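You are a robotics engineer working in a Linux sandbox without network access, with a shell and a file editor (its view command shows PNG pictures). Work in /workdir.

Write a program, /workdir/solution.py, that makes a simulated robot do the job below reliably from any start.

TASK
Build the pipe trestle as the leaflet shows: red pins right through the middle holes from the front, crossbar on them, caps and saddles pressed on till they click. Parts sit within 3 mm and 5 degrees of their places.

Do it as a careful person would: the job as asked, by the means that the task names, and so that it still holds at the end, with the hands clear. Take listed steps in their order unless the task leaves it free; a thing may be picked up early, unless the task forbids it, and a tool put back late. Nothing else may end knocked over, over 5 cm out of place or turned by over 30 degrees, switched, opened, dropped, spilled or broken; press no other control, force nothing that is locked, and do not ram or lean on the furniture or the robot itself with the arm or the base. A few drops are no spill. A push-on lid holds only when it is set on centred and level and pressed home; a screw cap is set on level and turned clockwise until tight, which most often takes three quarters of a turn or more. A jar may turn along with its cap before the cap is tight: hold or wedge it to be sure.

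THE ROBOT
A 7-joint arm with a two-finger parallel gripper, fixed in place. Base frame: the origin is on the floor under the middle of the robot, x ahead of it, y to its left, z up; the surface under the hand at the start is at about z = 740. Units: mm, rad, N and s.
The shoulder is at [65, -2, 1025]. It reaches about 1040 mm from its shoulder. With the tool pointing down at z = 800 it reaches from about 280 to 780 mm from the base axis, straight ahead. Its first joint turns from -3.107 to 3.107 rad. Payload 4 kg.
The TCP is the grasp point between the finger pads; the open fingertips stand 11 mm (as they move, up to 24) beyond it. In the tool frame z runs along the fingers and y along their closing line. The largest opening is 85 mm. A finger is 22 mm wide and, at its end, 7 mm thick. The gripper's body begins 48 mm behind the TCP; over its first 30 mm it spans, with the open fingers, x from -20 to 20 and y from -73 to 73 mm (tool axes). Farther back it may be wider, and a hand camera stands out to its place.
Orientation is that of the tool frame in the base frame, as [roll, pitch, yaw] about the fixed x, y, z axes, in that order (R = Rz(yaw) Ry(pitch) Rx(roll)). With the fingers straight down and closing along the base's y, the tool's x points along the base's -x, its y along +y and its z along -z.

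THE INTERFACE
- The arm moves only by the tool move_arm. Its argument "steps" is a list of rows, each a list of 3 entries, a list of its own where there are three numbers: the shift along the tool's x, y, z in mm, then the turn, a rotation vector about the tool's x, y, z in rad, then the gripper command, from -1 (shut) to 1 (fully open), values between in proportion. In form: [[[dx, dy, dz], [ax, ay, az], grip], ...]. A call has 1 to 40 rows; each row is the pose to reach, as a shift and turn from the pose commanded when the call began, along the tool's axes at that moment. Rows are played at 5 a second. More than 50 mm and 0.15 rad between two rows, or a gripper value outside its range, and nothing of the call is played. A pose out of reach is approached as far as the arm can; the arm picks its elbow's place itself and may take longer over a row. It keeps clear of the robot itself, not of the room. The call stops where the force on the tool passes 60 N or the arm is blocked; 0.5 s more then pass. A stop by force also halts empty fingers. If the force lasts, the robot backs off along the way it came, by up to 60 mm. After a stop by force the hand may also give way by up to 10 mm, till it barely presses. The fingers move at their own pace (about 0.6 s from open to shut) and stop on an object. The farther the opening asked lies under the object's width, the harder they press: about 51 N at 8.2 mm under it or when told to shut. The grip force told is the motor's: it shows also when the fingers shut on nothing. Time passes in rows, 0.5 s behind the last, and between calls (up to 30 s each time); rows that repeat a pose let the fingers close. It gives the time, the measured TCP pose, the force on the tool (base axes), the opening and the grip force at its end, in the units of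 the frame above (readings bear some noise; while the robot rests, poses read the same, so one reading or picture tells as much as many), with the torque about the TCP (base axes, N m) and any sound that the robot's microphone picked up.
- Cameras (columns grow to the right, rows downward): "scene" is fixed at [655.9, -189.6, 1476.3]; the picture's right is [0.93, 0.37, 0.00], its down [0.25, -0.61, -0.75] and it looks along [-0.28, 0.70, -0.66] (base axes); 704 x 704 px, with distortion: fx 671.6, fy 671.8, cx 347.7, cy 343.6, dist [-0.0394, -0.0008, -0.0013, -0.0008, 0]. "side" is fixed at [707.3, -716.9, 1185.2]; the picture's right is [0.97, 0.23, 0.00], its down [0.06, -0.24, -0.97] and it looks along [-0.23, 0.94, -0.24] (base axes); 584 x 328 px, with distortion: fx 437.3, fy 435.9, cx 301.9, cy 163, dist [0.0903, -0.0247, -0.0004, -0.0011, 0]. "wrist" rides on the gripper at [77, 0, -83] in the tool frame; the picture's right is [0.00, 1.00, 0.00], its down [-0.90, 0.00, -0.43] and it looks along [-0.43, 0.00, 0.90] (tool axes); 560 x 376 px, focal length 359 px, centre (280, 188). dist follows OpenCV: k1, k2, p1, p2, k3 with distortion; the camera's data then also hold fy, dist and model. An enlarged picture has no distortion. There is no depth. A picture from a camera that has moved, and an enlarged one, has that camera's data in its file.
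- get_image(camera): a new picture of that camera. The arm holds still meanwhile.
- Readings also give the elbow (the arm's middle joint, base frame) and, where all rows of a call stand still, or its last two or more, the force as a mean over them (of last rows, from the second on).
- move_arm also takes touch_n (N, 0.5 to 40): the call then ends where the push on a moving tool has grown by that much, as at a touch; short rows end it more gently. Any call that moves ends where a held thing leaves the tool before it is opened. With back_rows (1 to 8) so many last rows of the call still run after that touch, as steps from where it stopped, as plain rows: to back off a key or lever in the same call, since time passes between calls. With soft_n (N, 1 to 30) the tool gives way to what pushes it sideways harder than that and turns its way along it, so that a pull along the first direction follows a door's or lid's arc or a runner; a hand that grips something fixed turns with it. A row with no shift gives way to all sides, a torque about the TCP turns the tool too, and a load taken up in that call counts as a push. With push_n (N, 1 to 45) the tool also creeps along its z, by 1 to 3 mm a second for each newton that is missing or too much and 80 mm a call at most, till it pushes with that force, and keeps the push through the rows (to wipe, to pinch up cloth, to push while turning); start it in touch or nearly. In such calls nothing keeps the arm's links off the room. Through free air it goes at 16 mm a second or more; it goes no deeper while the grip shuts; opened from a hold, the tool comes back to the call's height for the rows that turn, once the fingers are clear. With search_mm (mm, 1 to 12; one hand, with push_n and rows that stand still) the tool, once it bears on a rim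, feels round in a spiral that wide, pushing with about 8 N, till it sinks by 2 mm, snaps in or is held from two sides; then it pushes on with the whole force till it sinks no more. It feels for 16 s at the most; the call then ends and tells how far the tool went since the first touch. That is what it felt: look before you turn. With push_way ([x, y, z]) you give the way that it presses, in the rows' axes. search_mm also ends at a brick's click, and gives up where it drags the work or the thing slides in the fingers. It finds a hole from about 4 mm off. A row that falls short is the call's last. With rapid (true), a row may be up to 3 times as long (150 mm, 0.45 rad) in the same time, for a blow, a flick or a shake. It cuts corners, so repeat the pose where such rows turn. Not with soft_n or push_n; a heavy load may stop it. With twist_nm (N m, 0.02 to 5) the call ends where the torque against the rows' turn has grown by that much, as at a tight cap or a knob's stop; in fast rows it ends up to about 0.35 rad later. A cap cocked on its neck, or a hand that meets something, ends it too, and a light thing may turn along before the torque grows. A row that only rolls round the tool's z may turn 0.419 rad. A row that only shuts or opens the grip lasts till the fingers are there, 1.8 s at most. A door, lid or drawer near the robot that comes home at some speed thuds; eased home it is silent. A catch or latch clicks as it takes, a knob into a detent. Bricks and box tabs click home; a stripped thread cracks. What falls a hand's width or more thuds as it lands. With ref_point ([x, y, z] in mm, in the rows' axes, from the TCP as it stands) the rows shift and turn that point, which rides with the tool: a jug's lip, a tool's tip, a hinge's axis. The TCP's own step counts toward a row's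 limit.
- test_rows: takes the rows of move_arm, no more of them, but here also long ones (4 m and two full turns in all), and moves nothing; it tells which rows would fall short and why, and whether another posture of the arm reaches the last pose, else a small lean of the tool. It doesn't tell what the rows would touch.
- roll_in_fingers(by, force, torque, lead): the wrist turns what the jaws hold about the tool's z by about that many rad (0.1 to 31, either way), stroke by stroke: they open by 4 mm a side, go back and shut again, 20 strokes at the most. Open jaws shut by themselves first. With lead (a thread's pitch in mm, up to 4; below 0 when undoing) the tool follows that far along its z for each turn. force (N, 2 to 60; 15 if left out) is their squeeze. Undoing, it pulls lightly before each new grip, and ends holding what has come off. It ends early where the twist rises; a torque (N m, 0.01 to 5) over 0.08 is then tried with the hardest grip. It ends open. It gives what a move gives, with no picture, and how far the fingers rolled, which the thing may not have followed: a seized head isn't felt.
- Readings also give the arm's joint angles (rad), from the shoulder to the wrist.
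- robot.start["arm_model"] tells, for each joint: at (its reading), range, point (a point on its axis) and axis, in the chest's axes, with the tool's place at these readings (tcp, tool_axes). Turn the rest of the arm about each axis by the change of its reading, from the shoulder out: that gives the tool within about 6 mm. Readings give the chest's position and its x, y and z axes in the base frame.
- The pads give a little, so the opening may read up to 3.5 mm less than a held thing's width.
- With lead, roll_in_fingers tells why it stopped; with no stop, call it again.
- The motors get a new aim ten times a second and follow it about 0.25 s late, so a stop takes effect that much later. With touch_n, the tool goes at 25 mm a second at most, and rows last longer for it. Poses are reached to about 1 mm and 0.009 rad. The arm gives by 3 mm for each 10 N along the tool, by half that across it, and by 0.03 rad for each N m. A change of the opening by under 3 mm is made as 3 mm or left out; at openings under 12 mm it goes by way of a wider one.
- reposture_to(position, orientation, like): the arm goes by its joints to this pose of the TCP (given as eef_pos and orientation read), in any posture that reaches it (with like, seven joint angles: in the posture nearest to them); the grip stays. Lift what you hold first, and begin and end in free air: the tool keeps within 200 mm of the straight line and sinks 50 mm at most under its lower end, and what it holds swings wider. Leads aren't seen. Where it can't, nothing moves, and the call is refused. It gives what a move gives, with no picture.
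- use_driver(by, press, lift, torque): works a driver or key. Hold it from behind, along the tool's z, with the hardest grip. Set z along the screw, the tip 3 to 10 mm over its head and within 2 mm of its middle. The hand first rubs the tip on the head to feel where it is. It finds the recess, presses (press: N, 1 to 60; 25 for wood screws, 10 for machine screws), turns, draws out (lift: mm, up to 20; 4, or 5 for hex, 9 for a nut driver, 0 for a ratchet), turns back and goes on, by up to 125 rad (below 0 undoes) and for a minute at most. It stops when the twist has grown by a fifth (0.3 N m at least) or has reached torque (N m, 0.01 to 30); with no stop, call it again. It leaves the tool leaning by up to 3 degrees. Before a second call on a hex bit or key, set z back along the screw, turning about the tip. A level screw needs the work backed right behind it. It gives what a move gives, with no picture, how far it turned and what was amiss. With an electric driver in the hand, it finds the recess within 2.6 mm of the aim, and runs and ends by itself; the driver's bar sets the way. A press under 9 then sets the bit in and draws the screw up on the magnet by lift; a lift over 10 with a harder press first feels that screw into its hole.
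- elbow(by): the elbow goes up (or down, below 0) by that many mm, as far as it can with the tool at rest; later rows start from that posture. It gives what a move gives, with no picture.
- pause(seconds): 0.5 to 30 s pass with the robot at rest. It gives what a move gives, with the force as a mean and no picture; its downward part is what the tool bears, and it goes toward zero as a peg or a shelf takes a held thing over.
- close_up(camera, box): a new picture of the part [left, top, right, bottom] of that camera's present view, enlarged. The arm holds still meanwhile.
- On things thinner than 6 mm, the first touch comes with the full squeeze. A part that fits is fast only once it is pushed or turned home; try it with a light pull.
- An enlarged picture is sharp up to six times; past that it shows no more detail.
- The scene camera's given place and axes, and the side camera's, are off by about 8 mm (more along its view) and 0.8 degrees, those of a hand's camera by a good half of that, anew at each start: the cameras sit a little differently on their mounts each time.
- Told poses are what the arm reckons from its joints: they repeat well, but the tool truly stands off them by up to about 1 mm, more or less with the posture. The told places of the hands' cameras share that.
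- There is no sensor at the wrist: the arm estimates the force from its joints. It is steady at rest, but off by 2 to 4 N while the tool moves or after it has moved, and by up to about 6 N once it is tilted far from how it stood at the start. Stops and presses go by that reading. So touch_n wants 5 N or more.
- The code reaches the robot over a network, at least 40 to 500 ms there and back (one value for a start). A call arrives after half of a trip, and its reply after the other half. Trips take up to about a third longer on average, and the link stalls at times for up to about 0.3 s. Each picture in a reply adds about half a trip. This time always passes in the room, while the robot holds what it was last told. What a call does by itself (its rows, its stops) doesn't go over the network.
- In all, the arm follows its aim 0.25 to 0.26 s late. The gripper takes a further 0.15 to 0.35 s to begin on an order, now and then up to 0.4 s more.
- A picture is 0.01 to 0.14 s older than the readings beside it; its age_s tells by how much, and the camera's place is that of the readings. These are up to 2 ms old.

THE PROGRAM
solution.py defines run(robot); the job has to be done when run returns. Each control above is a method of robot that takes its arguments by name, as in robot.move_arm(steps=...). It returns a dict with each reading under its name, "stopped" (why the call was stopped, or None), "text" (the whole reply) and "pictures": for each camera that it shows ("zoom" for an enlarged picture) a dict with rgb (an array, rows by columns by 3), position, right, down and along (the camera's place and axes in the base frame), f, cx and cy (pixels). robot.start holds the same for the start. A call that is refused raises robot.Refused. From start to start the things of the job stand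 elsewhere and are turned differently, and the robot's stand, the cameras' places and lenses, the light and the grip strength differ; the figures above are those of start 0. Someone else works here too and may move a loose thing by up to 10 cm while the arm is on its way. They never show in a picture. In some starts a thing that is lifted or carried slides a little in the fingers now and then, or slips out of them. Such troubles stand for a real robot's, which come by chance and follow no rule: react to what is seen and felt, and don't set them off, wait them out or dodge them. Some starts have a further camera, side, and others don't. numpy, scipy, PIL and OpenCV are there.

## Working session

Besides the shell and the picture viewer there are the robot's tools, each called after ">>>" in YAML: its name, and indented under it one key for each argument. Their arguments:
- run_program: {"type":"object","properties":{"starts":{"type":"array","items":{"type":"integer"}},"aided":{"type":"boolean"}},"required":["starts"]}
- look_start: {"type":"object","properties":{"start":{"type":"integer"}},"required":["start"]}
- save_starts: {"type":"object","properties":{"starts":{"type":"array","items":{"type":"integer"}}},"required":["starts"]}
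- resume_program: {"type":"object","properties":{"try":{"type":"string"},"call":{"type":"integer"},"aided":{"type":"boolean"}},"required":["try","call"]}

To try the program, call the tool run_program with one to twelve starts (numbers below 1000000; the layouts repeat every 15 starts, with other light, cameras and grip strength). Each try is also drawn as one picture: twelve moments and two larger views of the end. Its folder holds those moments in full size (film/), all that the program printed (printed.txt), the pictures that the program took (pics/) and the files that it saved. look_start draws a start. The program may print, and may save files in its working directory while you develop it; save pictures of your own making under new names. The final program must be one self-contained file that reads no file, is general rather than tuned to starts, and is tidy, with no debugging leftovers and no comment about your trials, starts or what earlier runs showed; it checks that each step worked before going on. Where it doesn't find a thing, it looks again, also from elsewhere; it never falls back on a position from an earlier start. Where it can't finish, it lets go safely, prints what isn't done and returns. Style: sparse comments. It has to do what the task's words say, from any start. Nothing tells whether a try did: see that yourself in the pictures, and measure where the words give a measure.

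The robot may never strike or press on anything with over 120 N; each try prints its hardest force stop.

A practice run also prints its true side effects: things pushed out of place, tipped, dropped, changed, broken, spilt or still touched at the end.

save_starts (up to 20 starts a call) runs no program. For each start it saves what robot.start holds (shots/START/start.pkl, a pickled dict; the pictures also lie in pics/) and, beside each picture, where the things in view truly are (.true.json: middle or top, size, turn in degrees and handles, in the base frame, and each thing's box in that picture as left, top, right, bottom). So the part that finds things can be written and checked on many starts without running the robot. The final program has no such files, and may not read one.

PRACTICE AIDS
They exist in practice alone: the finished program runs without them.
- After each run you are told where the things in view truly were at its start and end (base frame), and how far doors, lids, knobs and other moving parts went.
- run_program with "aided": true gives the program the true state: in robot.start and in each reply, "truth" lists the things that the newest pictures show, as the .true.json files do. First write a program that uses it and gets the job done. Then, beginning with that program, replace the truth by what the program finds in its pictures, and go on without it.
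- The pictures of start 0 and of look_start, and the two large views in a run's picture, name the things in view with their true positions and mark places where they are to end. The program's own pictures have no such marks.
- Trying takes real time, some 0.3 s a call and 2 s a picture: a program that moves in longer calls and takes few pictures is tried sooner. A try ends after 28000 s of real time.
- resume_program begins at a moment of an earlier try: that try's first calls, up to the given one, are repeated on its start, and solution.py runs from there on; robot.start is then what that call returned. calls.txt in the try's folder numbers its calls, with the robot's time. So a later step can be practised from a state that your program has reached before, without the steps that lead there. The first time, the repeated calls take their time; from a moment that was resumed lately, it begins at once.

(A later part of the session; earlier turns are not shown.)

>>> run_program:
  starts: [105,106,107,108,109,110,111,112]

```text
start 105: the program ran to its end; ended at 1128 s after 488 calls; force stops 0; side effects: none; picture: runs/019_start105/film.png
truly, at the start (base frame, mm): trestle foot middle [503.0, 413.0, 767.0], turned -131.0 degrees; sleeved crossbar middle [372.0, 602.0, 758.0], turned -73.0 degrees; trestle post middle [349.0, 409.0, 825.0], turned -137.0 degrees; locking pin middle [552.0, 274.0, 755.0], turned -59.0 degrees; trestle post middle [191.0, 669.0, 825.0], turned -108.0 degrees; locking pin middle [582.0, 223.0, 755.0], turned -59.0 degrees; post cap middle [592.0, 366.0, 750.0], turned -29.0 degrees; pipe saddle middle [667.0, 394.0, 755.0], turned -46.0 degrees; post cap middle [674.0, 313.0, 750.0], turned 116.0 degrees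; pipe saddle middle [756.0, 399.0, 755.0], turned -146.0 degrees
truly, at the end (base frame, mm): trestle foot middle [503.0, 413.0, 767.0], turned -131.0 degrees; sleeved crossbar middle [504.0, 413.0, 869.0], turned -131.0 degrees; trestle post middle [569.0, 489.0, 837.0], turned -131.0 degrees; locking pin middle [560.0, 497.0, 846.0], turned -132.0 degrees; trestle post middle [438.0, 337.0, 837.0], turned -131.0 degrees; locking pin middle [430.0, 346.0, 846.0], turned -131.0 degrees; post cap middle [438.0, 337.0, 921.0], turned 49.0 degrees; pipe saddle middle [481.0, 386.0, 883.0], turned 49.0 degrees; post cap middle [569.0, 489.0, 921.0], turned 139.0 degrees; pipe saddle middle [528.0, 440.0, 883.0], turned -131.0 degrees; pin rest middle [564.0, 247.0, 748.0], turned -59.0 degrees
truly, parts that move: brown sample box lid flap turns from 90 (shut) to 0 (open) degrees: 0 at the start, 0 to 0 on the way, 0 at the end; brown sample box left lid wing turns from 90 (shut) to 0 (open) degrees: 0 at the start, 0 to 0 on the way, 0 at the end; brown sample box lid turns from 90 (shut) to 0 (open) degrees: 0 at the start, 0 to 0 on the way, 0 at the end
right post: the post slipped out of the fingers
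crossbar: the crossbar slipped out of the fingers
left cap: the cap could not be gripped
left cap: the cap slipped out of the fingers
The trestle is built.

start 106: the program ran to its end; ended at 756 s after 362 calls; force stops 0; side effects: none; picture: runs/019_start106/film.png
truly, at the start (base frame, mm): trestle foot middle [368.0, 491.0, 767.0], turned 138.0 degrees; sleeved crossbar middle [106.0, 583.0, 758.0], turned -40.0 degrees; trestle post middle [275.0, 399.0, 825.0], turned -101.0 degrees; locking pin middle [427.0, 222.0, 755.0], turned -65.0 degrees; trestle post middle [269.0, 714.0, 825.0], turned -109.0 degrees; locking pin middle [453.0, 167.0, 755.0], turned -65.0 degrees; post cap middle [549.0, 282.0, 750.0], turned -109.0 degrees; pipe saddle middle [592.0, 421.0, 755.0], turned -64.0 degrees; post cap middle [577.0, 216.0, 750.0], turned -47.0 degrees; pipe saddle middle [685.0, 434.0, 755.0], turned -74.0 degrees
truly, at the end (base frame, mm): trestle foot middle [368.0, 491.0, 767.0], turned 138.0 degrees; sleeved crossbar middle [368.0, 491.0, 869.0], turned -42.0 degrees; trestle post middle [442.0, 424.0, 837.0], turned -132.0 degrees; locking pin middle [450.0, 432.0, 846.0], turned 138.0 degrees; trestle post middle [294.0, 558.0, 837.0], turned -132.0 degrees; locking pin middle [302.0, 566.0, 846.0], turned 137.0 degrees; post cap middle [442.0, 424.0, 921.0], turned -132.0 degrees; pipe saddle middle [394.0, 467.0, 883.0], turned -43.0 degrees; post cap middle [294.0, 558.0, 921.0], turned -42.0 degrees; pipe saddle middle [340.0, 515.0, 883.0], turned -42.0 degrees; pin rest middle [437.0, 193.0, 748.0], turned -65.0 degrees
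truly, parts that move: brown sample box lid flap turns from 90 (shut) to 0 (open) degrees: 0 at the start, 0 to 0 on the way, 0 at the end; brown sample box lid turns from 90 (shut) to 0 (open) degrees: 0 at the start, 0 to 0 on the way, 0 at the end; brown sample box right lid wing turns from 90 (shut) to 0 (open) degrees: 0 at the start, 0 to 0 on the way, 0 at the end
right saddle: the saddle slipped out of the fingers
The trestle is built.

start 107: the program ran to its end; ended at 754 s after 338 calls; force stops 0; side effects: none; picture: runs/019_start107/film.png
truly, at the start (base frame, mm): trestle foot middle [509.0, 475.0, 767.0], turned 133.0 degrees; sleeved crossbar middle [214.0, 430.0, 758.0], turned -53.0 degrees; trestle post middle [345.0, 511.0, 825.0], turned -67.0 degrees; locking pin middle [565.0, 180.0, 755.0], turned 161.0 degrees; trestle post middle [388.0, 241.0, 825.0], turned 133.0 degrees; locking pin middle [624.0, 152.0, 755.0], turned -47.0 degrees; post cap middle [692.0, 208.0, 750.0], turned -52.0 degrees; pipe saddle middle [712.0, 345.0, 755.0], turned -33.0 degrees; post cap middle [711.0, 123.0, 750.0], turned -10.0 degrees; pipe saddle middle [784.0, 283.0, 755.0], turned -64.0 degrees; pin rest middle [601.0, 172.0, 748.0], turned -47.0 degrees
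truly, at the end (base frame, mm): trestle foot middle [508.0, 474.0, 767.0], turned 133.0 degrees; sleeved crossbar middle [508.0, 474.0, 869.0], turned -47.0 degrees; trestle post middle [439.0, 547.0, 837.0], turned -47.0 degrees; locking pin middle [585.0, 409.0, 846.0], turned 133.0 degrees; trestle post middle [576.0, 401.0, 837.0], turned 133.0 degrees; locking pin middle [448.0, 555.0, 846.0], turned 132.0 degrees; post cap middle [576.0, 401.0, 921.0], turned -47.0 degrees; pipe saddle middle [532.0, 448.0, 883.0], turned 133.0 degrees; post cap middle [439.0, 547.0, 921.0], turned 43.0 degrees; pipe saddle middle [483.0, 500.0, 883.0], turned -47.0 degrees
truly, parts that move: brown sample box lid flap turns from 90 (shut) to 0 (open) degrees: 0 at the start, 0 to 0 on the way, 0 at the end; brown sample box lid turns from 90 (shut) to 0 (open) degrees: 0 at the start, 0 to 0 on the way, 0 at the end; brown sample box right lid wing turns from 90 (shut) to 0 (open) degrees: 0 at the start, 0 to 0 on the way, 0 at the end; brown sample box left lid wing turns from 90 (shut) to 0 (open) degrees: 0 at the start, 0 to 0 on the way, 0 at the end
right pin: the pin is not where it was
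left cap: the cap could not be gripped
The trestle is built.

start 108: the program ran to its end; ended at 637 s after 340 calls; force stops 1, the hardest at 60 N; side effects: none; picture: runs/019_start108/film.png
truly, at the start (base frame, mm): trestle foot middle [552.0, 112.0, 767.0], turned -114.0 degrees; sleeved crossbar middle [375.0, 335.0, 758.0], turned -80.0 degrees; trestle post middle [374.0, -17.0, 825.0], turned -109.0 degrees; locking pin middle [404.0, -174.0, 755.0], turned -100.0 degrees; trestle post middle [575.0, 333.0, 825.0], turned 66.0 degrees; locking pin middle [393.0, -233.0, 755.0], turned -100.0 degrees; post cap middle [548.0, -172.0, 750.0], turned -78.0 degrees; pipe saddle middle [649.0, -168.0, 755.0], turned 179.0 degrees; post cap middle [605.0, -249.0, 750.0], turned -72.0 degrees; pipe saddle middle [689.0, -230.0, 755.0], turned -86.0 degrees; pin rest middle [395.0, -203.0, 748.0], turned -100.0 degrees; leaflet middle [814.0, 35.0, 873.0], turned -81.0 degrees
truly, at the end (base frame, mm): trestle foot middle [552.0, 112.0, 767.0], turned -114.0 degrees; sleeved crossbar middle [553.0, 113.0, 869.0], turned -114.0 degrees; trestle post middle [511.0, 21.0, 837.0], turned -114.0 degrees; locking pin middle [583.0, 208.0, 846.0], turned 66.0 degrees; trestle post middle [593.0, 204.0, 837.0], turned -24.0 degrees; locking pin middle [501.0, 26.0, 846.0], turned -115.0 degrees; post cap middle [593.0, 204.0, 921.0], turned -24.0 degrees; pipe saddle middle [568.0, 145.0, 883.0], turned -114.0 degrees; post cap middle [511.0, 21.0, 921.0], turned -114.0 degrees; pipe saddle middle [538.0, 80.0, 883.0], turned 66.0 degrees; leaflet middle [814.0, 35.0, 873.0], turned -81.0 degrees
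truly, parts that move: brown sample box lid flap turns from 90 (shut) to 0 (open) degrees: 0 at the start, 0 to 0 on the way, 0 at the end; brown sample box lid turns from 90 (shut) to 0 (open) degrees: 0 at the start, 0 to 0 on the way, 0 at the end; brown sample box right lid wing turns from 90 (shut) to 0 (open) degrees: 0 at the start, 0 to 0 on the way, 0 at the end
left pin: the pin slipped out of the fingers
The trestle is built.

start 109: the program ran to its end; ended at 572 s after 307 calls; force stops 0; side effects: none; picture: runs/019_start109/film.png
truly, at the start (base frame, mm): trestle foot middle [451.0, 326.0, 767.0], turned 136.0 degrees; sleeved crossbar middle [227.0, 370.0, 758.0], turned 127.0 degrees; trestle post middle [217.0, 266.0, 825.0], turned -104.0 degrees; locking pin middle [545.0, 99.0, 755.0], turned -72.0 degrees; trestle post middle [283.0, 506.0, 825.0], turned 162.0 degrees; locking pin middle [564.0, 42.0, 755.0], turned -72.0 degrees; post cap middle [648.0, 170.0, 750.0], turned 177.0 degrees; pipe saddle middle [687.0, 231.0, 755.0], turned 55.0 degrees; post cap middle [743.0, 181.0, 750.0], turned -73.0 degrees; pipe saddle middle [782.0, 281.0, 755.0], turned -10.0 degrees; pin rest middle [551.0, 69.0, 748.0], turned -72.0 degrees; leaflet middle [623.0, 521.0, 873.0], turned -47.0 degrees
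truly, at the end (base frame, mm): trestle foot middle [451.0, 326.0, 767.0], turned 136.0 degrees; sleeved crossbar middle [451.0, 326.0, 869.0], turned -44.0 degrees; trestle post middle [523.0, 257.0, 837.0], turned -134.0 degrees; locking pin middle [532.0, 265.0, 846.0], turned 136.0 degrees; trestle post middle [379.0, 395.0, 837.0], turned 136.0 degrees; locking pin middle [387.0, 403.0, 846.0], turned 136.0 degrees; post cap middle [523.0, 257.0, 921.0], turned 137.0 degrees; pipe saddle middle [477.0, 301.0, 883.0], turned -44.0 degrees; post cap middle [379.0, 395.0, 921.0], turned -44.0 degrees; pipe saddle middle [425.0, 350.0, 883.0], turned 137.0 degrees; leaflet middle [623.0, 521.0, 873.0], turned -47.0 degrees
truly, parts that move: brown sample box lid flap turns from 90 (shut) to 0 (open) degrees: 0 at the start, 0 to 0 on the way, 0 at the end; brown sample box left lid wing turns from 90 (shut) to 0 (open) degrees: 0 at the start, 0 to 0 on the way, 0 at the end; brown sample box right lid wing turns from 90 (shut) to 0 (open) degrees: 0 at the start, 0 to 0 on the way, 0 at the end; brown sample box lid turns from 90 (shut) to 0 (open) degrees: 0 at the start, 0 to 0 on the way, 0 at the end
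The trestle is built.

start 110: the program ran to its end; ended at 5 s after 4 calls; force stops 0; side effects: none; picture: runs/019_start110/film.png
truly, at the start (base frame, mm): trestle foot middle [516.0, 384.0, 767.0], turned -109.0 degrees; sleeved crossbar middle [256.0, 499.0, 758.0], turned 180.0 degrees; trestle post middle [308.0, 658.0, 825.0], turned -166.0 degrees; locking pin middle [571.0, 146.0, 755.0], turned -42.0 degrees; trestle post middle [192.0, 682.0, 825.0], turned 22.0 degrees; locking pin middle [615.0, 105.0, 755.0], turned -42.0 degrees; post cap middle [680.0, 286.0, 750.0], turned 119.0 degrees; pipe saddle middle [720.0, 345.0, 755.0], turned -37.0 degrees; post cap middle [642.0, 242.0, 750.0], turned -67.0 degrees; pipe saddle middle [803.0, 308.0, 755.0], turned -68.0 degrees
truly, at the end (base frame, mm): trestle foot middle [516.0, 384.0, 767.0], turned -109.0 degrees; sleeved crossbar middle [256.0, 499.0, 758.0], turned 180.0 degrees; trestle post middle [308.0, 658.0, 825.0], turned -166.0 degrees; locking pin middle [571.0, 146.0, 755.0], turned -42.0 degrees; trestle post middle [192.0, 682.0, 825.0], turned 22.0 degrees; locking pin middle [615.0, 105.0, 755.0], turned -42.0 degrees; post cap middle [680.0, 286.0, 750.0], turned 119.0 degrees; pipe saddle middle [720.0, 345.0, 755.0], turned -37.0 degrees; post cap middle [642.0, 242.0, 750.0], turned -67.0 degrees; pipe saddle middle [803.0, 308.0, 755.0], turned -68.0 degrees
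Looking round: the arm was stopped on its way
Looking round: the arm was stopped on its way
Stopped: the arm was stopped on its way. Not done: the whole trestle

start 111: the program ran to its end; ended at 878 s after 443 calls; force stops 0; side effects: none; picture: runs/019_start111/film.png
truly, at the start (base frame, mm): trestle foot middle [391.0, 511.0, 767.0], turned 131.0 degrees; sleeved crossbar middle [285.0, 441.0, 758.0], turned 128.0 degrees; trestle post middle [599.0, 448.0, 825.0], turned -4.0 degrees; locking pin middle [524.0, 213.0, 755.0], turned -21.0 degrees; trestle post middle [255.0, 373.0, 825.0], turned -114.0 degrees; locking pin middle [580.0, 192.0, 755.0], turned -21.0 degrees; post cap middle [617.0, 290.0, 750.0], turned -35.0 degrees; pipe saddle middle [511.0, 345.0, 755.0], turned -129.0 degrees; post cap middle [731.0, 280.0, 750.0], turned -48.0 degrees; pipe saddle middle [690.0, 362.0, 755.0], turned -70.0 degrees; pin rest middle [551.0, 199.0, 748.0], turned -21.0 degrees
truly, at the end (base frame, mm): trestle foot middle [391.0, 511.0, 767.0], turned 131.0 degrees; sleeved crossbar middle [391.0, 512.0, 869.0], turned 131.0 degrees; trestle post middle [457.0, 436.0, 837.0], turned 41.0 degrees; locking pin middle [334.0, 595.0, 846.0], turned 132.0 degrees; trestle post middle [326.0, 586.0, 837.0], turned -139.0 degrees; locking pin middle [466.0, 444.0, 846.0], turned 131.0 degrees; post cap middle [457.0, 436.0, 921.0], turned -49.0 degrees; pipe saddle middle [414.0, 484.0, 883.0], turned -49.0 degrees; post cap middle [326.0, 586.0, 921.0], turned -139.0 degrees; pipe saddle middle [367.0, 538.0, 883.0], turned -49.0 degrees
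truly, parts that move: brown sample box lid flap turns from 90 (shut) to 0 (open) degrees: 0 at the start, 0 to 0 on the way, 0 at the end; brown sample box left lid wing turns from 90 (shut) to 0 (open) degrees: 0 at the start, 0 to 0 on the way, 0 at the end; brown sample box lid turns from 90 (shut) to 0 (open) degrees: 0 at the start, 0 to 0 on the way, 0 at the end; brown sample box right lid wing turns from 90 (shut) to 0 (open) degrees: 0 at the start, 0 to 0 on the way, 0 at the end
left pin: the pin has swung too far in the fingers
right pin: the pin does not sit right
right cap: the cap slipped out of the fingers
right cap: the cap slipped out of the fingers
The trestle is built.

start 112: the program ran to its end; ended at 524 s after 276 calls; force stops 0; side effects: none; picture: runs/019_start112/film.png
truly, at the start (base frame, mm): trestle foot middle [548.0, 97.0, 767.0], turned 67.0 degrees; sleeved crossbar middle [400.0, 275.0, 758.0], turned -86.0 degrees; trestle post middle [363.0, 107.0, 825.0], turned -19.0 degrees; locking pin middle [402.0, -196.0, 755.0], turned -90.0 degrees; trestle post middle [504.0, 296.0, 825.0], turned 148.0 degrees; locking pin middle [402.0, -256.0, 755.0], turned -90.0 degrees; post cap middle [489.0, -240.0, 750.0], turned -118.0 degrees; pipe saddle middle [594.0, -191.0, 755.0], turned -77.0 degrees; post cap middle [471.0, -336.0, 750.0], turned -98.0 degrees; pipe saddle middle [633.0, -321.0, 755.0], turned -97.0 degrees; pin rest middle [399.0, -226.0, 748.0], turned -90.0 degrees; nut carton middle [460.0, -495.0, 749.0], turned -3.0 degrees; washer carton middle [570.0, -495.0, 749.0], turned -3.0 degrees; leaflet middle [800.0, -62.0, 873.0], turned -94.0 degrees; brown sample box lid flap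 middle [490.0, -599.0, 741.0], turned to 0.0 degrees (shut 90.0, open 0.0)
truly, at the end (base frame, mm): trestle foot middle [548.0, 97.0, 767.0], turned 67.0 degrees; sleeved crossbar middle [548.0, 97.0, 869.0], turned -113.0 degrees; trestle post middle [508.0, 5.0, 837.0], turned -23.0 degrees; locking pin middle [518.0, 0.0, 846.0], turned 66.0 degrees; trestle post middle [588.0, 189.0, 837.0], turned 67.0 degrees; locking pin middle [598.0, 184.0, 846.0], turned 67.0 degrees; post cap middle [508.0, 5.0, 921.0], turned -113.0 degrees; pipe saddle middle [533.0, 65.0, 883.0], turned 67.0 degrees; post cap middle [587.0, 189.0, 921.0], turned -113.0 degrees; pipe saddle middle [562.0, 131.0, 883.0], turned 66.0 degrees
truly, parts that move: brown sample box lid flap turns from 90 (shut) to 0 (open) degrees: 0 at the start, 0 to 0 on the way, 0 at the end; brown sample box left lid wing turns from 90 (shut) to 0 (open) degrees: 0 at the start, 0 to 0 on the way, 0 at the end; brown sample box lid turns from 90 (shut) to 0 (open) degrees: 0 at the start, 0 to 0 on the way, 0 at the end; brown sample box right lid wing turns from 90 (shut) to 0 (open) degrees: 0 at the start, 0 to 0 on the way, 0 at the end
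The trestle is built.
```

```bash
cd /workdir && tools/sum.sh 019; cat runs/019_start110/log.txt | cut -c1-400; cat runs/019_start110/calls.txt | cut -c1-300
```

```text
== 019_start105 [488] cpu 133.86
  Lpost(0.0 0.3 0.1d 0.98) 
  !![76] right post the post slipped out of the fingers
  REGRASP274.50 Rpost(0.1 0.2 0.1d 0.99) s0.5 s0.5 s0.5 s0.5 Lpin(-0.2 1.4 0.5d 1.00) s0 s0 s0 s0 Rpin(-0.2 1.1 0.3d 1.00) 
  !![208] crossbar the crossbar slipped out of the fingers
  REGRASP253.09 crossbar(0.5 0.3 1.1d 0.79) 
  !![293] left cap the cap could not be gripped
  REGRASP120.84 
  !![314] left cap the cap slipped out of the fingers
  Lcap(-0.1 0.7 0.1d 0.95 c) Rcap(0.1 0.8 0.1d 0.84 c) REGRASP109.78 Lsaddle(-0.4 0.2 0.5d 1.00 c) sunk4.14/1.00 Rsaddle(0.1 0.7 0.7d 0.96 c)
== 019_start106 [362] cpu 68.08
  Lpost(0.1 0.1 0.1d 1.00) Rpost(-0.0 0.3 0.1d 1.00) s0 s0 s0 s0 Lpin(0.2 1.8 0.9d 1.00) s-0.5 s0 s-0.5 s0.5 Rpin(6.6 2.1 1.4d 1.00) push0 Rpin(0.5 1.9 0.9d 0.82) sunk6.64/0.63 crossbar(-1.3 0.3 0.4d 0.82) Lcap(-0.2 0.0 0.1d 1.00 c) Rcap(0.1 0.0 0.0d 1.00 c) sunk2.59/0.96 Lsaddle(0.1 0.3 0.5d 0.94) push1 Lsaddle(-0.5 0.3 0.8d 0.98 c) REGRASP130.62 
  !![262] right saddle the saddle slipped out of the fingers
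  REGRASP358.04 REGRASP252.35 Rsaddle(-0.7 0.4 0.6d 0.94 c)
== 019_start107 [338] cpu 44.38
  Lpost(0.5 0.4 0.1d 1.00) Rpost(0.8 0.7 0.2d 0.99) sunk3.46/0.74 s0 s0 s0 s0 Lpin(7.8 1.3 0.2d 0.99) push0 Lpin(1.0 1.2 1.1d 0.86) 
  !![132] right pin the pin is not where it was
  s0 s0 s0.5 s0 Rpin(6.4 1.1 0.1d 1.00) push0 Rpin(-0.6 1.4 0.6d 0.99) crossbar(-0.7 0.5 0.7d 0.80) 
  !![214] left cap the cap could not be gripped
  Lcap(0.7 0.1 0.1d 0.99 c) Rcap(0.6 0.3 0.1d 1.00 c) Lsaddle(-1.1 1.0 0.5d 0.99 c) REGRASP130.10 Rsaddle(-0.6 0.7 0.6d 0.94 c)
== 019_start108 [340] cpu 36.62
  Lpost(-0.3 0.8 0.5d 1.00) Rpost(-0.3 0.6 0.1d 1.00) 
  !![117] left pin the pin slipped out of the fingers
  s0 s0 s0 s0 Lpin(0.3 1.8 0.2d 1.00) SWUNG-6.5 s0 s-0.5 s0 s0 Rpin(0.4 2.0 0.2d 0.99) crossbar(-1.8 0.3 0.6d 0.79) Lcap(-0.3 0.1 0.1d 1.00 c) Rcap(0.3 0.5 0.2d 1.00 c) Lsaddle(0.3 0.3 0.8d 0.87) push0 Lsaddle(-0.8 0.4 0.5d 0.94) push1 Lsaddle(-0.7 0.4 0.5d 1.00 c) Rsaddle(0.5 0.5 0.7d 0.93) push1 Rsaddle(-0.8 0.6 0.5d 1.00 c)
== 019_start109 [307] cpu 38.62
  Lpost(0.3 0.1 0.1d 0.99) Rpost(0.2 0.8 0.2d 0.99) s0 s0 s-0.5 s0.5 Lpin(0.5 1.8 0.1d 1.00) s0 s0 s0 s0 Rpin(0.6 1.6 0.3d 1.00) crossbar(0.4 0.2 0.7d 0.78) Lcap(0.0 0.5 0.1d 1.00 c) Rcap(0.3 0.3 0.1d 1.00 c) Lsaddle(0.2 0.7 1.0d 0.94) push1 Lsaddle(-0.2 0.7 0.6d 0.99 c) REGRASP187.13 Rsaddle(0.3 1.1 1.0d 0.97) push1 Rsaddle(-0.3 0.6 0.6d 0.99 c)
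== 019_start110 [4] cpu 0.02
  
== 019_start111 [443] cpu 57.77
  Lpost(-0.1 0.8 0.2d 1.00) Rpost(0.2 0.4 0.1d 0.98) SWUNG-3.21 
  !![101] left pin the pin has swung too far in the fingers
  sunk5.23/0.65 SWUNG-6.07 s0 s0 s0 s0 Lpin(0.1 1.5 0.5d 1.00) s0 s-0.5 s-0.5 s0 Rpin(7.3 2.2 0.8d 1.00) push0 Rpin(0.4 0.5 0.5d 0.35) 
  !![189] right pin the pin does not sit right
  Rpin(0.3 2.6 4.4d 1.00) crossbar(-0.9 0.7 0.4d 0.84) Lcap(0.3 0.1 0.1d 1.00 c) 
  !![263] right cap the cap slipped out of the fingers
  
  !![285] right cap the cap slipped out of the fingers
  Rcap(-0.3 0.2 0.1d 0.98 c) Lsaddle(1.0 0.5 0.7d 0.92) push1 Lsaddle(-0.3 0.4 0.5d 0.99 c) REGRASP111.26 sunk5.7/0.83 Rsaddle(0.4 0.2 0.7d 0.87) push1 Rsaddle(-0.3 1.1 0.5d 0.97 c)
== 019_start112 [276] cpu 24.02
  Lpost(0.1 0.2 0.2d 0.98) sunk21.79/0.88 Rpost(0.1 0.7 0.1d 0.99) s-0.5 s0 s0 s0 Lpin(0.4 1.7 0.2d 1.00) s0 s0 s0 s0 Rpin(0.0 1.7 0.2d 1.00) sunk2.7/0.72 crossbar(-0.6 0.3 0.9d 0.86) Lcap(0.3 0.5 0.0d 1.00 c) sunk2.01/0.77 Rcap(0.3 0.4 0.1d 1.00 c) Lsaddle(-1.3 1.0 0.8d 0.96 c) Rsaddle(0.1 1.1 0.8d 0.90) push1 Rsaddle(-0.3 0.2 0.4d 0.98 c)
[1]   mv t=1 5 [  40.   381.7 1081.2] err [  3.2 -37.7 -18.8] [11. -0. -4.] F [0. 1. 0.] w 85.20 j3,7 0.00 1.52  stopped in row 2: the arm was blocked (forearm on the robot's body); the commanded pose is now the measured one the forearm leant on something, up to 56 N | hardest press of base, trunk or arm so far: 54 N | stops so far: 1 | stopped in row 2: the arm was blocked (forearm on the robot's
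[2]   mv t=2 5 [  40.4  384.2 1083.4] err [  2.4 -35.2 -16.6] [16.  2. -4.] F [ 0. -2. -0.] w 85.20 j3,7 0.00 1.52  stopped in row 2: the arm was blocked (forearm on the robot's body); the commanded pose is now the measured one the forearm leant on something, up to 65 N | hardest press of base, trunk or arm so far: 63 N | stops so far: 2 | stopped in row 2: the arm was blocked (forearm on the robo
[3]   mv t=3 5 [  41.7  385.2 1085.1] err [  3.1 -34.3 -14.9] [18.  2. -3.] F [-1. -0.  0.] w 85.20 j3,7 0.00 1.52  stopped in row 2: the arm was blocked (forearm on the robot's body); the commanded pose is now the measured one the forearm leant on something, up to 65 N | hardest press of base, trunk or arm so far: 64 N | stops so far: 3 | stopped in row 2: the arm was blocked (forearm on the robo
[4]   mv t=5 5 [  42.5  386.7 1086.6] err [  2.4 -32.8 -13.4] [21.  1. -3.] F [ 0. -0. -0.] w 85.20 j3,7 0.00 1.52  stopped in row 2: the arm was blocked (forearm on the robot's body); the commanded pose is now the measured one the forearm leant on something, up to 66 N | hardest press of base, trunk or arm so far: 66 N | stops so far: 4 | stopped in row 2: the arm was blocked (forearm on the robo
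[4] cpu 0.02
1 1.1 s move_arm
2 2.3 s move_arm
3 3.4 s move_arm
4 4.6 s move_arm
```

View /workdir/runs/019_start110/film.png

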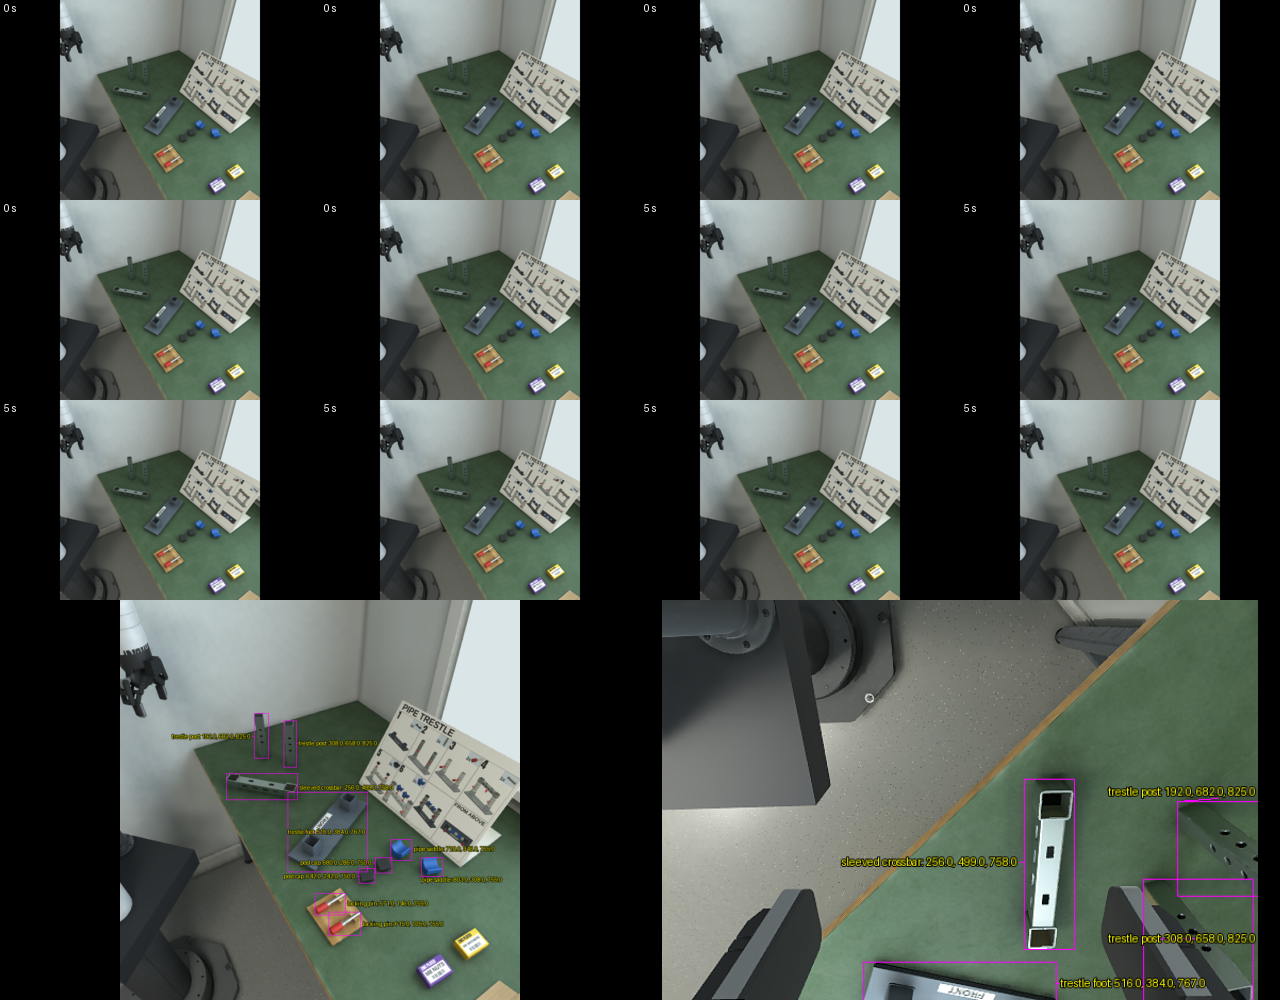

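>>> save_starts:
  starts: [110,5,20,35,50,65,80,95,125,140,155,170,185,200,215,230]

```text
shots/110: start.pkl, pics/000_scene.true.json, pics/000_wrist.true.json, pics/000_side.true.json
shots/5: start.pkl, pics/000_scene.true.json, pics/000_wrist.true.json, pics/000_side.true.json
shots/20: start.pkl, pics/000_scene.true.json, pics/000_wrist.true.json, pics/000_side.true.json
shots/35: start.pkl, pics/000_scene.true.json, pics/000_wrist.true.json, pics/000_side.true.json
shots/50: start.pkl, pics/000_scene.true.json, pics/000_wrist.true.json, pics/000_side.true.json
shots/65: start.pkl, pics/000_scene.true.json, pics/000_wrist.true.json, pics/000_side.true.json
shots/80: start.pkl, pics/000_scene.true.json, pics/000_wrist.true.json, pics/000_side.true.json
shots/95: start.pkl, pics/000_scene.true.json, pics/000_wrist.true.json, pics/000_side.true.json
shots/125: start.pkl, pics/000_scene.true.json, pics/000_wrist.true.json, pics/000_side.true.json
shots/140: start.pkl, pics/000_scene.true.json, pics/000_wrist.true.json, pics/000_side.true.json
shots/155: start.pkl, pics/000_scene.true.json, pics/000_wrist.true.json, pics/000_side.true.json
shots/170: start.pkl, pics/000_scene.true.json, pics/000_wrist.true.json, pics/000_side.true.json
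shots/185: start.pkl, pics/000_scene.true.json, pics/000_wrist.true.json, pics/000_side.true.json
shots/200: start.pkl, pics/000_scene.true.json, pics/000_wrist.true.json, pics/000_side.true.json
shots/215: start.pkl, pics/000_scene.true.json, pics/000_wrist.true.json, pics/000_side.true.json
shots/230: start.pkl, pics/000_scene.true.json, pics/000_wrist.true.json, pics/000_side.true.json
```

```bash
cd /workdir && python3 - <<'P'
import pickle,glob,numpy as np
np.set_printoptions(precision=2,suppress=True,linewidth=200)
for d in sorted(glob.glob('shots/*'),key=lambda s:int(s.split('/')[1])):
    s=pickle.load(open(d+'/start.pkl','rb'))
    n=int(d.split('/')[1])
    print(n,n%15,np.array(s['eef_pos']).round(),np.array(s['joint angles']),np.array(s['elbow']).round(), np.array(s['chest position']).round())
P
```

```text
0 0 [ 205.  412. 1015.] [ 1.17  0.34 -0.08  1.55  0.03  1.25  1.89] [ 118.  125. 1422.] [  -0.   -0. 1025.]
1 1 [ 308.  342. 1080.] [ 0.92  0.27 -0.03  1.44  0.01  1.44  2.19] [ 132.   85. 1431.] [   0.   -0. 1025.]
2 2 [504. 158. 996.] [-0.13  0.53 -0.76  1.46  0.38  1.29  2.48] [ 268.  -34. 1389.] [   0.   -0. 1025.]
3 3 [ 439.  248. 1057.] [ 0.37  0.37 -0.31  1.38  0.11  1.41  2.47] [ 202.   49. 1418.] [   0.    0. 1025.]
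4 4 [ 235.  350. 1088.] [ 1.1   0.19 -0.01  1.51  0.    1.44  2.04] [ 101.   69. 1438.] [  -0.    0. 1025.]
5 5 [ 260.  379. 1053.] [ 1.07  0.29 -0.01  1.49  0.    1.36  2.06] [ 123.  104. 1428.] [   0.    0. 1025.]
6 6 [100. 449. 999.] [ 1.44  0.38 -0.07  1.54  0.03  1.22  1.64] [  86.  153. 1416.] [   0.   -0. 1025.]
7 7 [374. 381. 989.] [ 0.85  0.48 -0.04  1.41  0.02  1.25  2.25] [ 192.  144. 1397.] [   0.    0. 1025.]
8 8 [ 426.  176. 1060.] [-0.13  0.33 -0.79  1.52  0.23  1.39  2.46] [ 188.  -24. 1425.] [  -0.   -0. 1025.]
9 9 [ 256.  382. 1015.] [ 1.08  0.32 -0.02  1.58  0.01  1.25  2.04] [ 127.  113. 1425.] [  -0.    0. 1025.]
10 10 [ 409.   89. 1095.] [-0.73  0.39 -1.41  1.55  0.39  1.53  2.47] [ 169. -112. 1416.] [   0.   -0. 1025.]
11 11 [ 230.  398. 1038.] [1.17 0.31 0.   1.51 0.   1.32 1.98] [ 115.  116. 1426.] [  -0.    0. 1025.]
12 12 [182. 484. 987.] [ 1.33  0.49  0.01  1.4  -0.01  1.25  1.83] [ 113.  192. 1395.] [   0.    0. 1025.]
13 13 [ 153.  344. 1095.] [ 1.29  0.1  -0.01  1.59  0.    1.45  1.84] [  77.   41. 1443.] [   0.   -0. 1025.]
14 14 [ 442.  125. 1071.] [-0.45  0.42 -1.14  1.5   0.38  1.46  2.45] [ 206.  -80. 1411.] [  -0.    0. 1025.]
20 5 [ 362.  282. 1027.] [ 0.66  0.28 -0.12  1.59  0.04  1.27  2.36] [ 154.   67. 1429.] [   0.   -0. 1025.]
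21 6 [ 297.  350. 1082.] [ 0.96  0.27 -0.02  1.43  0.01  1.45  2.16] [ 129.   88. 1431.] [   0.    0. 1025.]
23 8 [ 405.  314. 1026.] [ 0.66  0.4  -0.12  1.42  0.05  1.32  2.36] [ 193.   95. 1412.] [   0.    0. 1025.]
24 9 [ 458.  294. 1052.] [ 0.53  0.46 -0.16  1.25  0.07  1.44  2.45] [ 222.   89. 1403.] [   0.   -0. 1025.]
27 12 [ 365.  222. 1059.] [ 0.31  0.19 -0.39  1.62  0.07  1.35  2.44] [ 137.   18. 1438.] [  -0.   -0. 1025.]
28 13 [ 426.  161. 1093.] [-0.23  0.32 -0.89  1.45  0.25  1.49  2.48] [ 182.  -36. 1426.] [  -0.   -0. 1025.]
30 0 [ 181.  423. 1032.] [ 1.29  0.33  0.01  1.5  -0.    1.31  1.85] [ 103.  129. 1423.] [  -0.   -0. 1025.]
31 1 [ 421.  184. 1036.] [-0.01  0.31 -0.65  1.59  0.2   1.31  2.48] [ 186.   -8. 1426.] [  -0.   -0. 1025.]
34 4 [ 283.  362. 1084.] [ 1.02  0.27  0.01  1.42 -0.    1.45  2.13] [ 124.   93. 1430.] [  -0.   -0. 1025.]
35 5 [ 332.  319. 1032.] [ 0.83  0.28 -0.04  1.57  0.01  1.29  2.27] [ 143.   83. 1429.] [  -0.    0. 1025.]
36 6 [ 460.  -24. 1086.] [ 2.16 -0.73  1.4   1.52  0.73  1.73  2.46] [ 223. -224. 1342.] [   0.    0. 1025.]
43 13 [ 232.  397. 1050.] [ 1.14  0.3  -0.02  1.48  0.01  1.36  1.98] [ 117.  112. 1426.] [   0.   -0. 1025.]
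50 5 [ 125.  443. 1052.] [ 1.4   0.34 -0.04  1.43  0.01  1.38  1.71] [  90.  136. 1422.] [   0.   -0. 1025.]
51 6 [ 340.  279. 1041.] [ 0.68  0.23 -0.13  1.62  0.03  1.3   2.33] [ 137.   55. 1435.] [  -0.    0. 1025.]
65 5 [ 449.  203. 1017.] [ 0.01  0.42 -0.7   1.52  0.28  1.29  2.4 ] [ 229.   -5. 1410.] [  -0.    0. 1025.]
66 6 [ 420.  187. 1086.] [ 0.06  0.27 -0.56  1.46  0.14  1.45  2.52] [ 169.    0. 1431.] [   0.   -0. 1025.]
80 5 [ 460.   18. 1079.] [-0.81  0.69 -1.62  1.48  0.69  1.67  2.4 ] [ 233. -198. 1354.] [   0.    0. 1025.]
81 6 [ 543.  -14. 1012.] [-0.56  0.61 -0.95  1.38  0.5   1.4   2.76] [ 257. -134. 1372.] [   0.   -0. 1025.]
95 5 [ 342.  275. 1030.] [ 0.67  0.23 -0.13  1.65  0.03  1.26  2.34] [ 138.   55. 1435.] [   0.    0. 1025.]
110 5 [  39.  374. 1074.] [1.62 0.15 0.   1.6  0.   1.39 1.52] [  62.   66. 1440.] [   0.    0. 1025.]
125 5 [  64.  455. 1050.] [ 1.54  0.36 -0.03  1.41  0.01  1.38  1.57] [  70.  147. 1419.] [  -0.    0. 1025.]
140 5 [ 366.  278. 1005.] [ 0.61  0.3  -0.17  1.65  0.05  1.2   2.35] [ 164.   66. 1427.] [   0.    0. 1025.]
155 5 [ 450.   94. 1041.] [-0.53  0.44 -1.12  1.58  0.4   1.38  2.51] [ 205.  -95. 1408.] [   0.    0. 1025.]
170 5 [  59.  372. 1083.] [ 1.56  0.15 -0.02  1.58  0.    1.42  1.57] [  66.   61. 1441.] [   0.   -0. 1025.]
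185 5 [ 428.  168. 1069.] [ 0.    0.28 -0.57  1.51  0.15  1.4   2.57] [ 172.   -6. 1431.] [   0.    0. 1025.]
200 5 [ 470.  272. 1057.] [ 0.4   0.47 -0.31  1.24  0.14  1.46  2.45] [ 235.   67. 1402.] [  -0.   -0. 1025.]
215 5 [ 506.  123. 1016.] [-0.26  0.53 -0.85  1.44  0.4   1.35  2.53] [ 258.  -60. 1391.] [  -0.   -0. 1025.]
230 5 [ 456.   62. 1094.] [-0.58  0.38 -1.08  1.44  0.34  1.52  2.65] [ 181.  -91. 1418.] [  -0.    0. 1025.]
```

```bash
cd /workdir && python3 - <<'P'
import pickle,glob,numpy as np,cv2
np.set_printoptions(precision=2,suppress=True,linewidth=200)
ims=[]
for n in (110,170,125):
    s=pickle.load(open(f'shots/{n}/start.pkl','rb'))
    print(n, s['text'][:900])
    for k,p in s['pictures'].items(): print(k,np.array(p['position']),np.array(p['along']))
    row=[cv2.resize(p['rgb'],(int(p['rgb'].shape[1]*500/p['rgb'].shape[0]),500)) for k,p in s['pictures'].items() if k!='wrist']
    r=np.hstack(row); r=np.pad(r,((0,0),(0,1500-r.shape[1]),(0,0))) if r.shape[1]<1500 else r[:,:1500]
    ims.append(r)
cv2.imwrite('/tmp/a.png',np.vstack(ims)[:,:,::-1])
P
```

```text
110 time_s: 0.0
eef_pos: [39.3, 374.0, 1074.0]
orientation: [-3.141, 0.0, 3.142]
contact_force: [0.0, 0.0, 0.0]
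moment: [0.0, 0.0, 0.0]
gripper_width: 85.2
finger_force: 0.1
joint angles: [1.623, 0.155, 0.0, 1.597, 0.0, 1.389, 1.52]
elbow: [62.1, 66.0, 1440.1]
chest position: [0.1, 0.0, 1024.8]
chest axes: [[1.0, 0.0, 0.0], [0.0, 1.0, 0.0], [0.0, 0.0, 1.0]]
scene [ 637.  -268.3 1496.4] [-0.2   0.7  -0.68]
wrist [ -38.4  372.7 1157.8] [ 0.43  0.   -0.9 ]
side [1089.7 -601.3 1262.7] [-0.49  0.81 -0.32]
170 time_s: 0.0
eef_pos: [59.0, 371.6, 1083.3]
orientation: [3.141, 0.0, 3.141]
contact_force: [0.0, 0.0, 0.0]
moment: [0.0, 0.0, 0.0]
gripper_width: 85.2
finger_force: 0.1
joint angles: [1.557, 0.147, -0.016, 1.58, 0.002, 1.415, 1.569]
elbow: [65.9, 61.3, 1441.0]
chest position: [0.1, -0.0, 1024.8]
chest axes: [[1.0, 0.0, 0.0], [0.0, 1.0, 0.0], [0.0, 0.0, 1.0]]
scene [ 599.4 -355.  1380.8] [-0.15  0.8  -0.58]
wrist [ -19.2  370.8 1167. ] [ 0.43 -0.   -0.9 ]
side [  956.1 -1071.4  1438.6] [-0.3   0.89 -0.34]
125 time_s: 0.0
eef_pos: [64.2, 455.3, 1050.1]
orientation: [3.142, 0.0, -3.142]
contact_force: [0.0, 0.0, 0.0]
moment: [0.0, 0.0, 0.0]
gripper_width: 85.2
finger_force: 0.1
joint angles: [1.541, 0.356, -0.026, 1.405, 0.009, 1.379, 1.574]
elbow: [70.0, 147.0, 1418.9]
chest position: [-0.0, 0.1, 1024.8]
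chest axes: [[1.0, 0.0, 0.0], [0.0, 1.0, 0.0], [0.0, 0.0, 1.0]]
scene [ 686.1 -131.5 1572.7] [-0.22  0.59 -0.77]
wrist [ -12.3  453.3 1132.5] [ 0.43  0.   -0.9 ]
side [ 930.3 -693.2 1114.6] [-0.36  0.91 -0.2 ]
```

View /tmp/a.png

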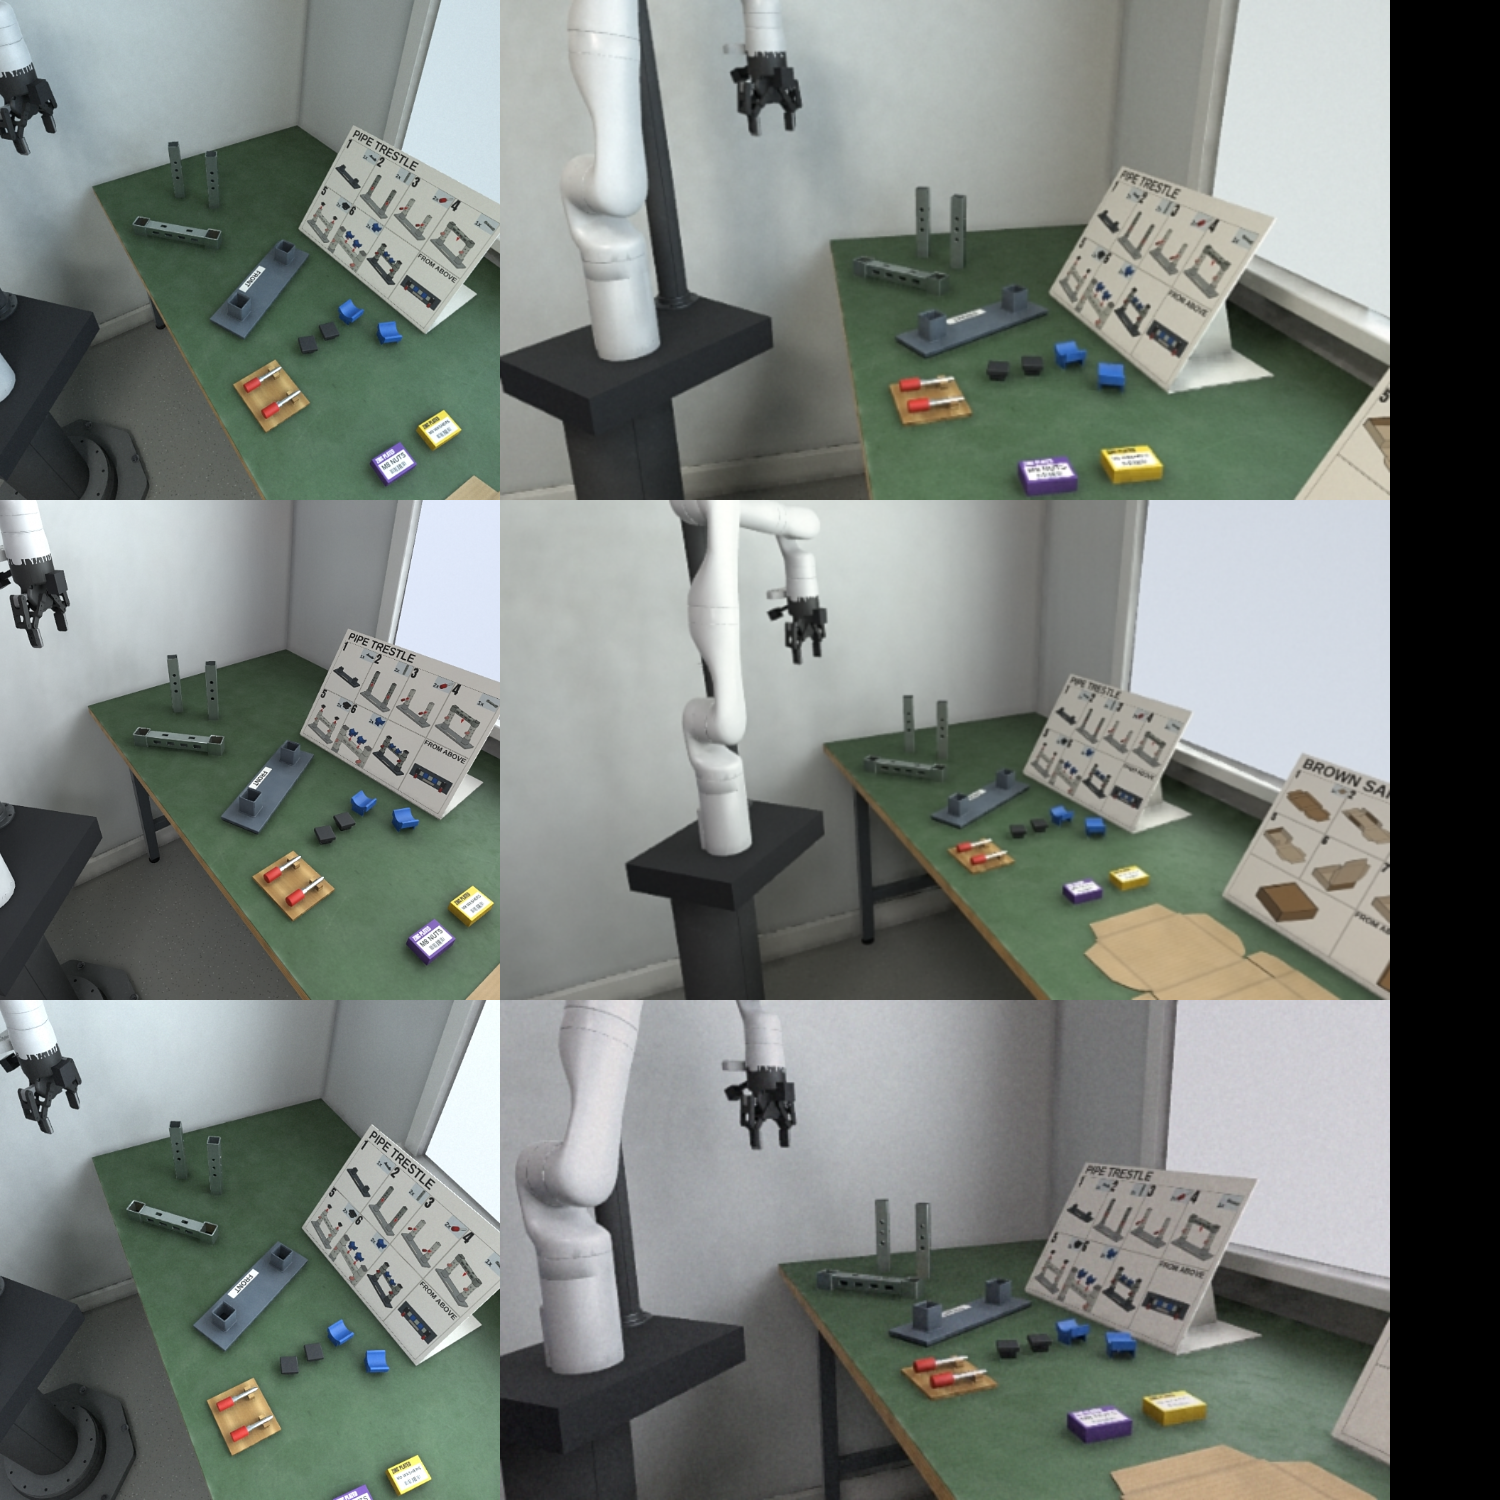

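```bash
cd /workdir && python3 - <<'P'
import pickle,glob,numpy as np,cv2
np.set_printoptions(precision=2,suppress=True,linewidth=200)
ims=[]
for d in sorted(glob.glob('shots/*'),key=lambda s:int(s.split('/')[1])):
    s=pickle.load(open(d+'/start.pkl','rb'))
    n=int(d.split('/')[1])
    if 'side' not in s['pictures']: continue
    p=s['pictures']['side']
    R=np.c_[p['right'],p['down'],p['along']]; 
    def px(X):
        Y=(np.array(X,float)-p['position'])@R
        return np.array([p['cx'],p['cy']])+p['f']*Y[...,:2]/Y[...,2:]
    top=px([0,100,1500]); bot=px([0,100,750])
    h,w=p['rgb'].shape[:2]
    if 20<top[0]<w-20 and top[1]>-60:
        print(n,np.array(p['position']),top,bot,(w,h))
        x=int((top[0]+bot[0])/2); 
        im=p['rgb'][:, max(0,x-110):max(0,x-110)+220]
        im=cv2.resize(im,(int(220*600/h),600)); im=im.copy(); cv2.putText(im,str(n),(5,590),0,1,(255,255,0),2); ims.append(im)
cv2.imwrite('/tmp/a.png',np.hstack(ims[:5])[:,:,::-1])
P
```

```text
1 [ 1190.6 -1383.   1558.7] [183.9   33.28] [197.82 204.08] (584, 328)
6 [  393.7 -1184.9  1467. ] [129.    -9.46] [160.04 236.93] (584, 328)
14 [ -430.3 -1252.4  1508.7] [120.02 -21.61] [155.54 213.04] (584, 328)
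23 [  403.7 -1199.1  1511.5] [163.44 -15.28] [190.17 221.15] (584, 328)
43 [ 1101.9 -1000.   1449.9] [162.17 -17.61] [184.52 198.14] (584, 328)
65 [ 1049.9 -1071.5  1173. ] [124.45 -24.97] [140.7  203.91] (584, 328)
66 [  784.1 -1186.4  1290.7] [155.   -14.97] [172.31 214.83] (584, 328)
80 [  628.6 -1159.   1358. ] [128.04 -23.15] [154.39 222.89] (584, 328)
140 [  801.1 -1128.8  1287. ] [122.95 -26.52] [146.09 215.03] (584, 328)
170 [  956.1 -1071.4  1438.6] [124.88 -16.14] [153.6  210.07] (584, 328)
```

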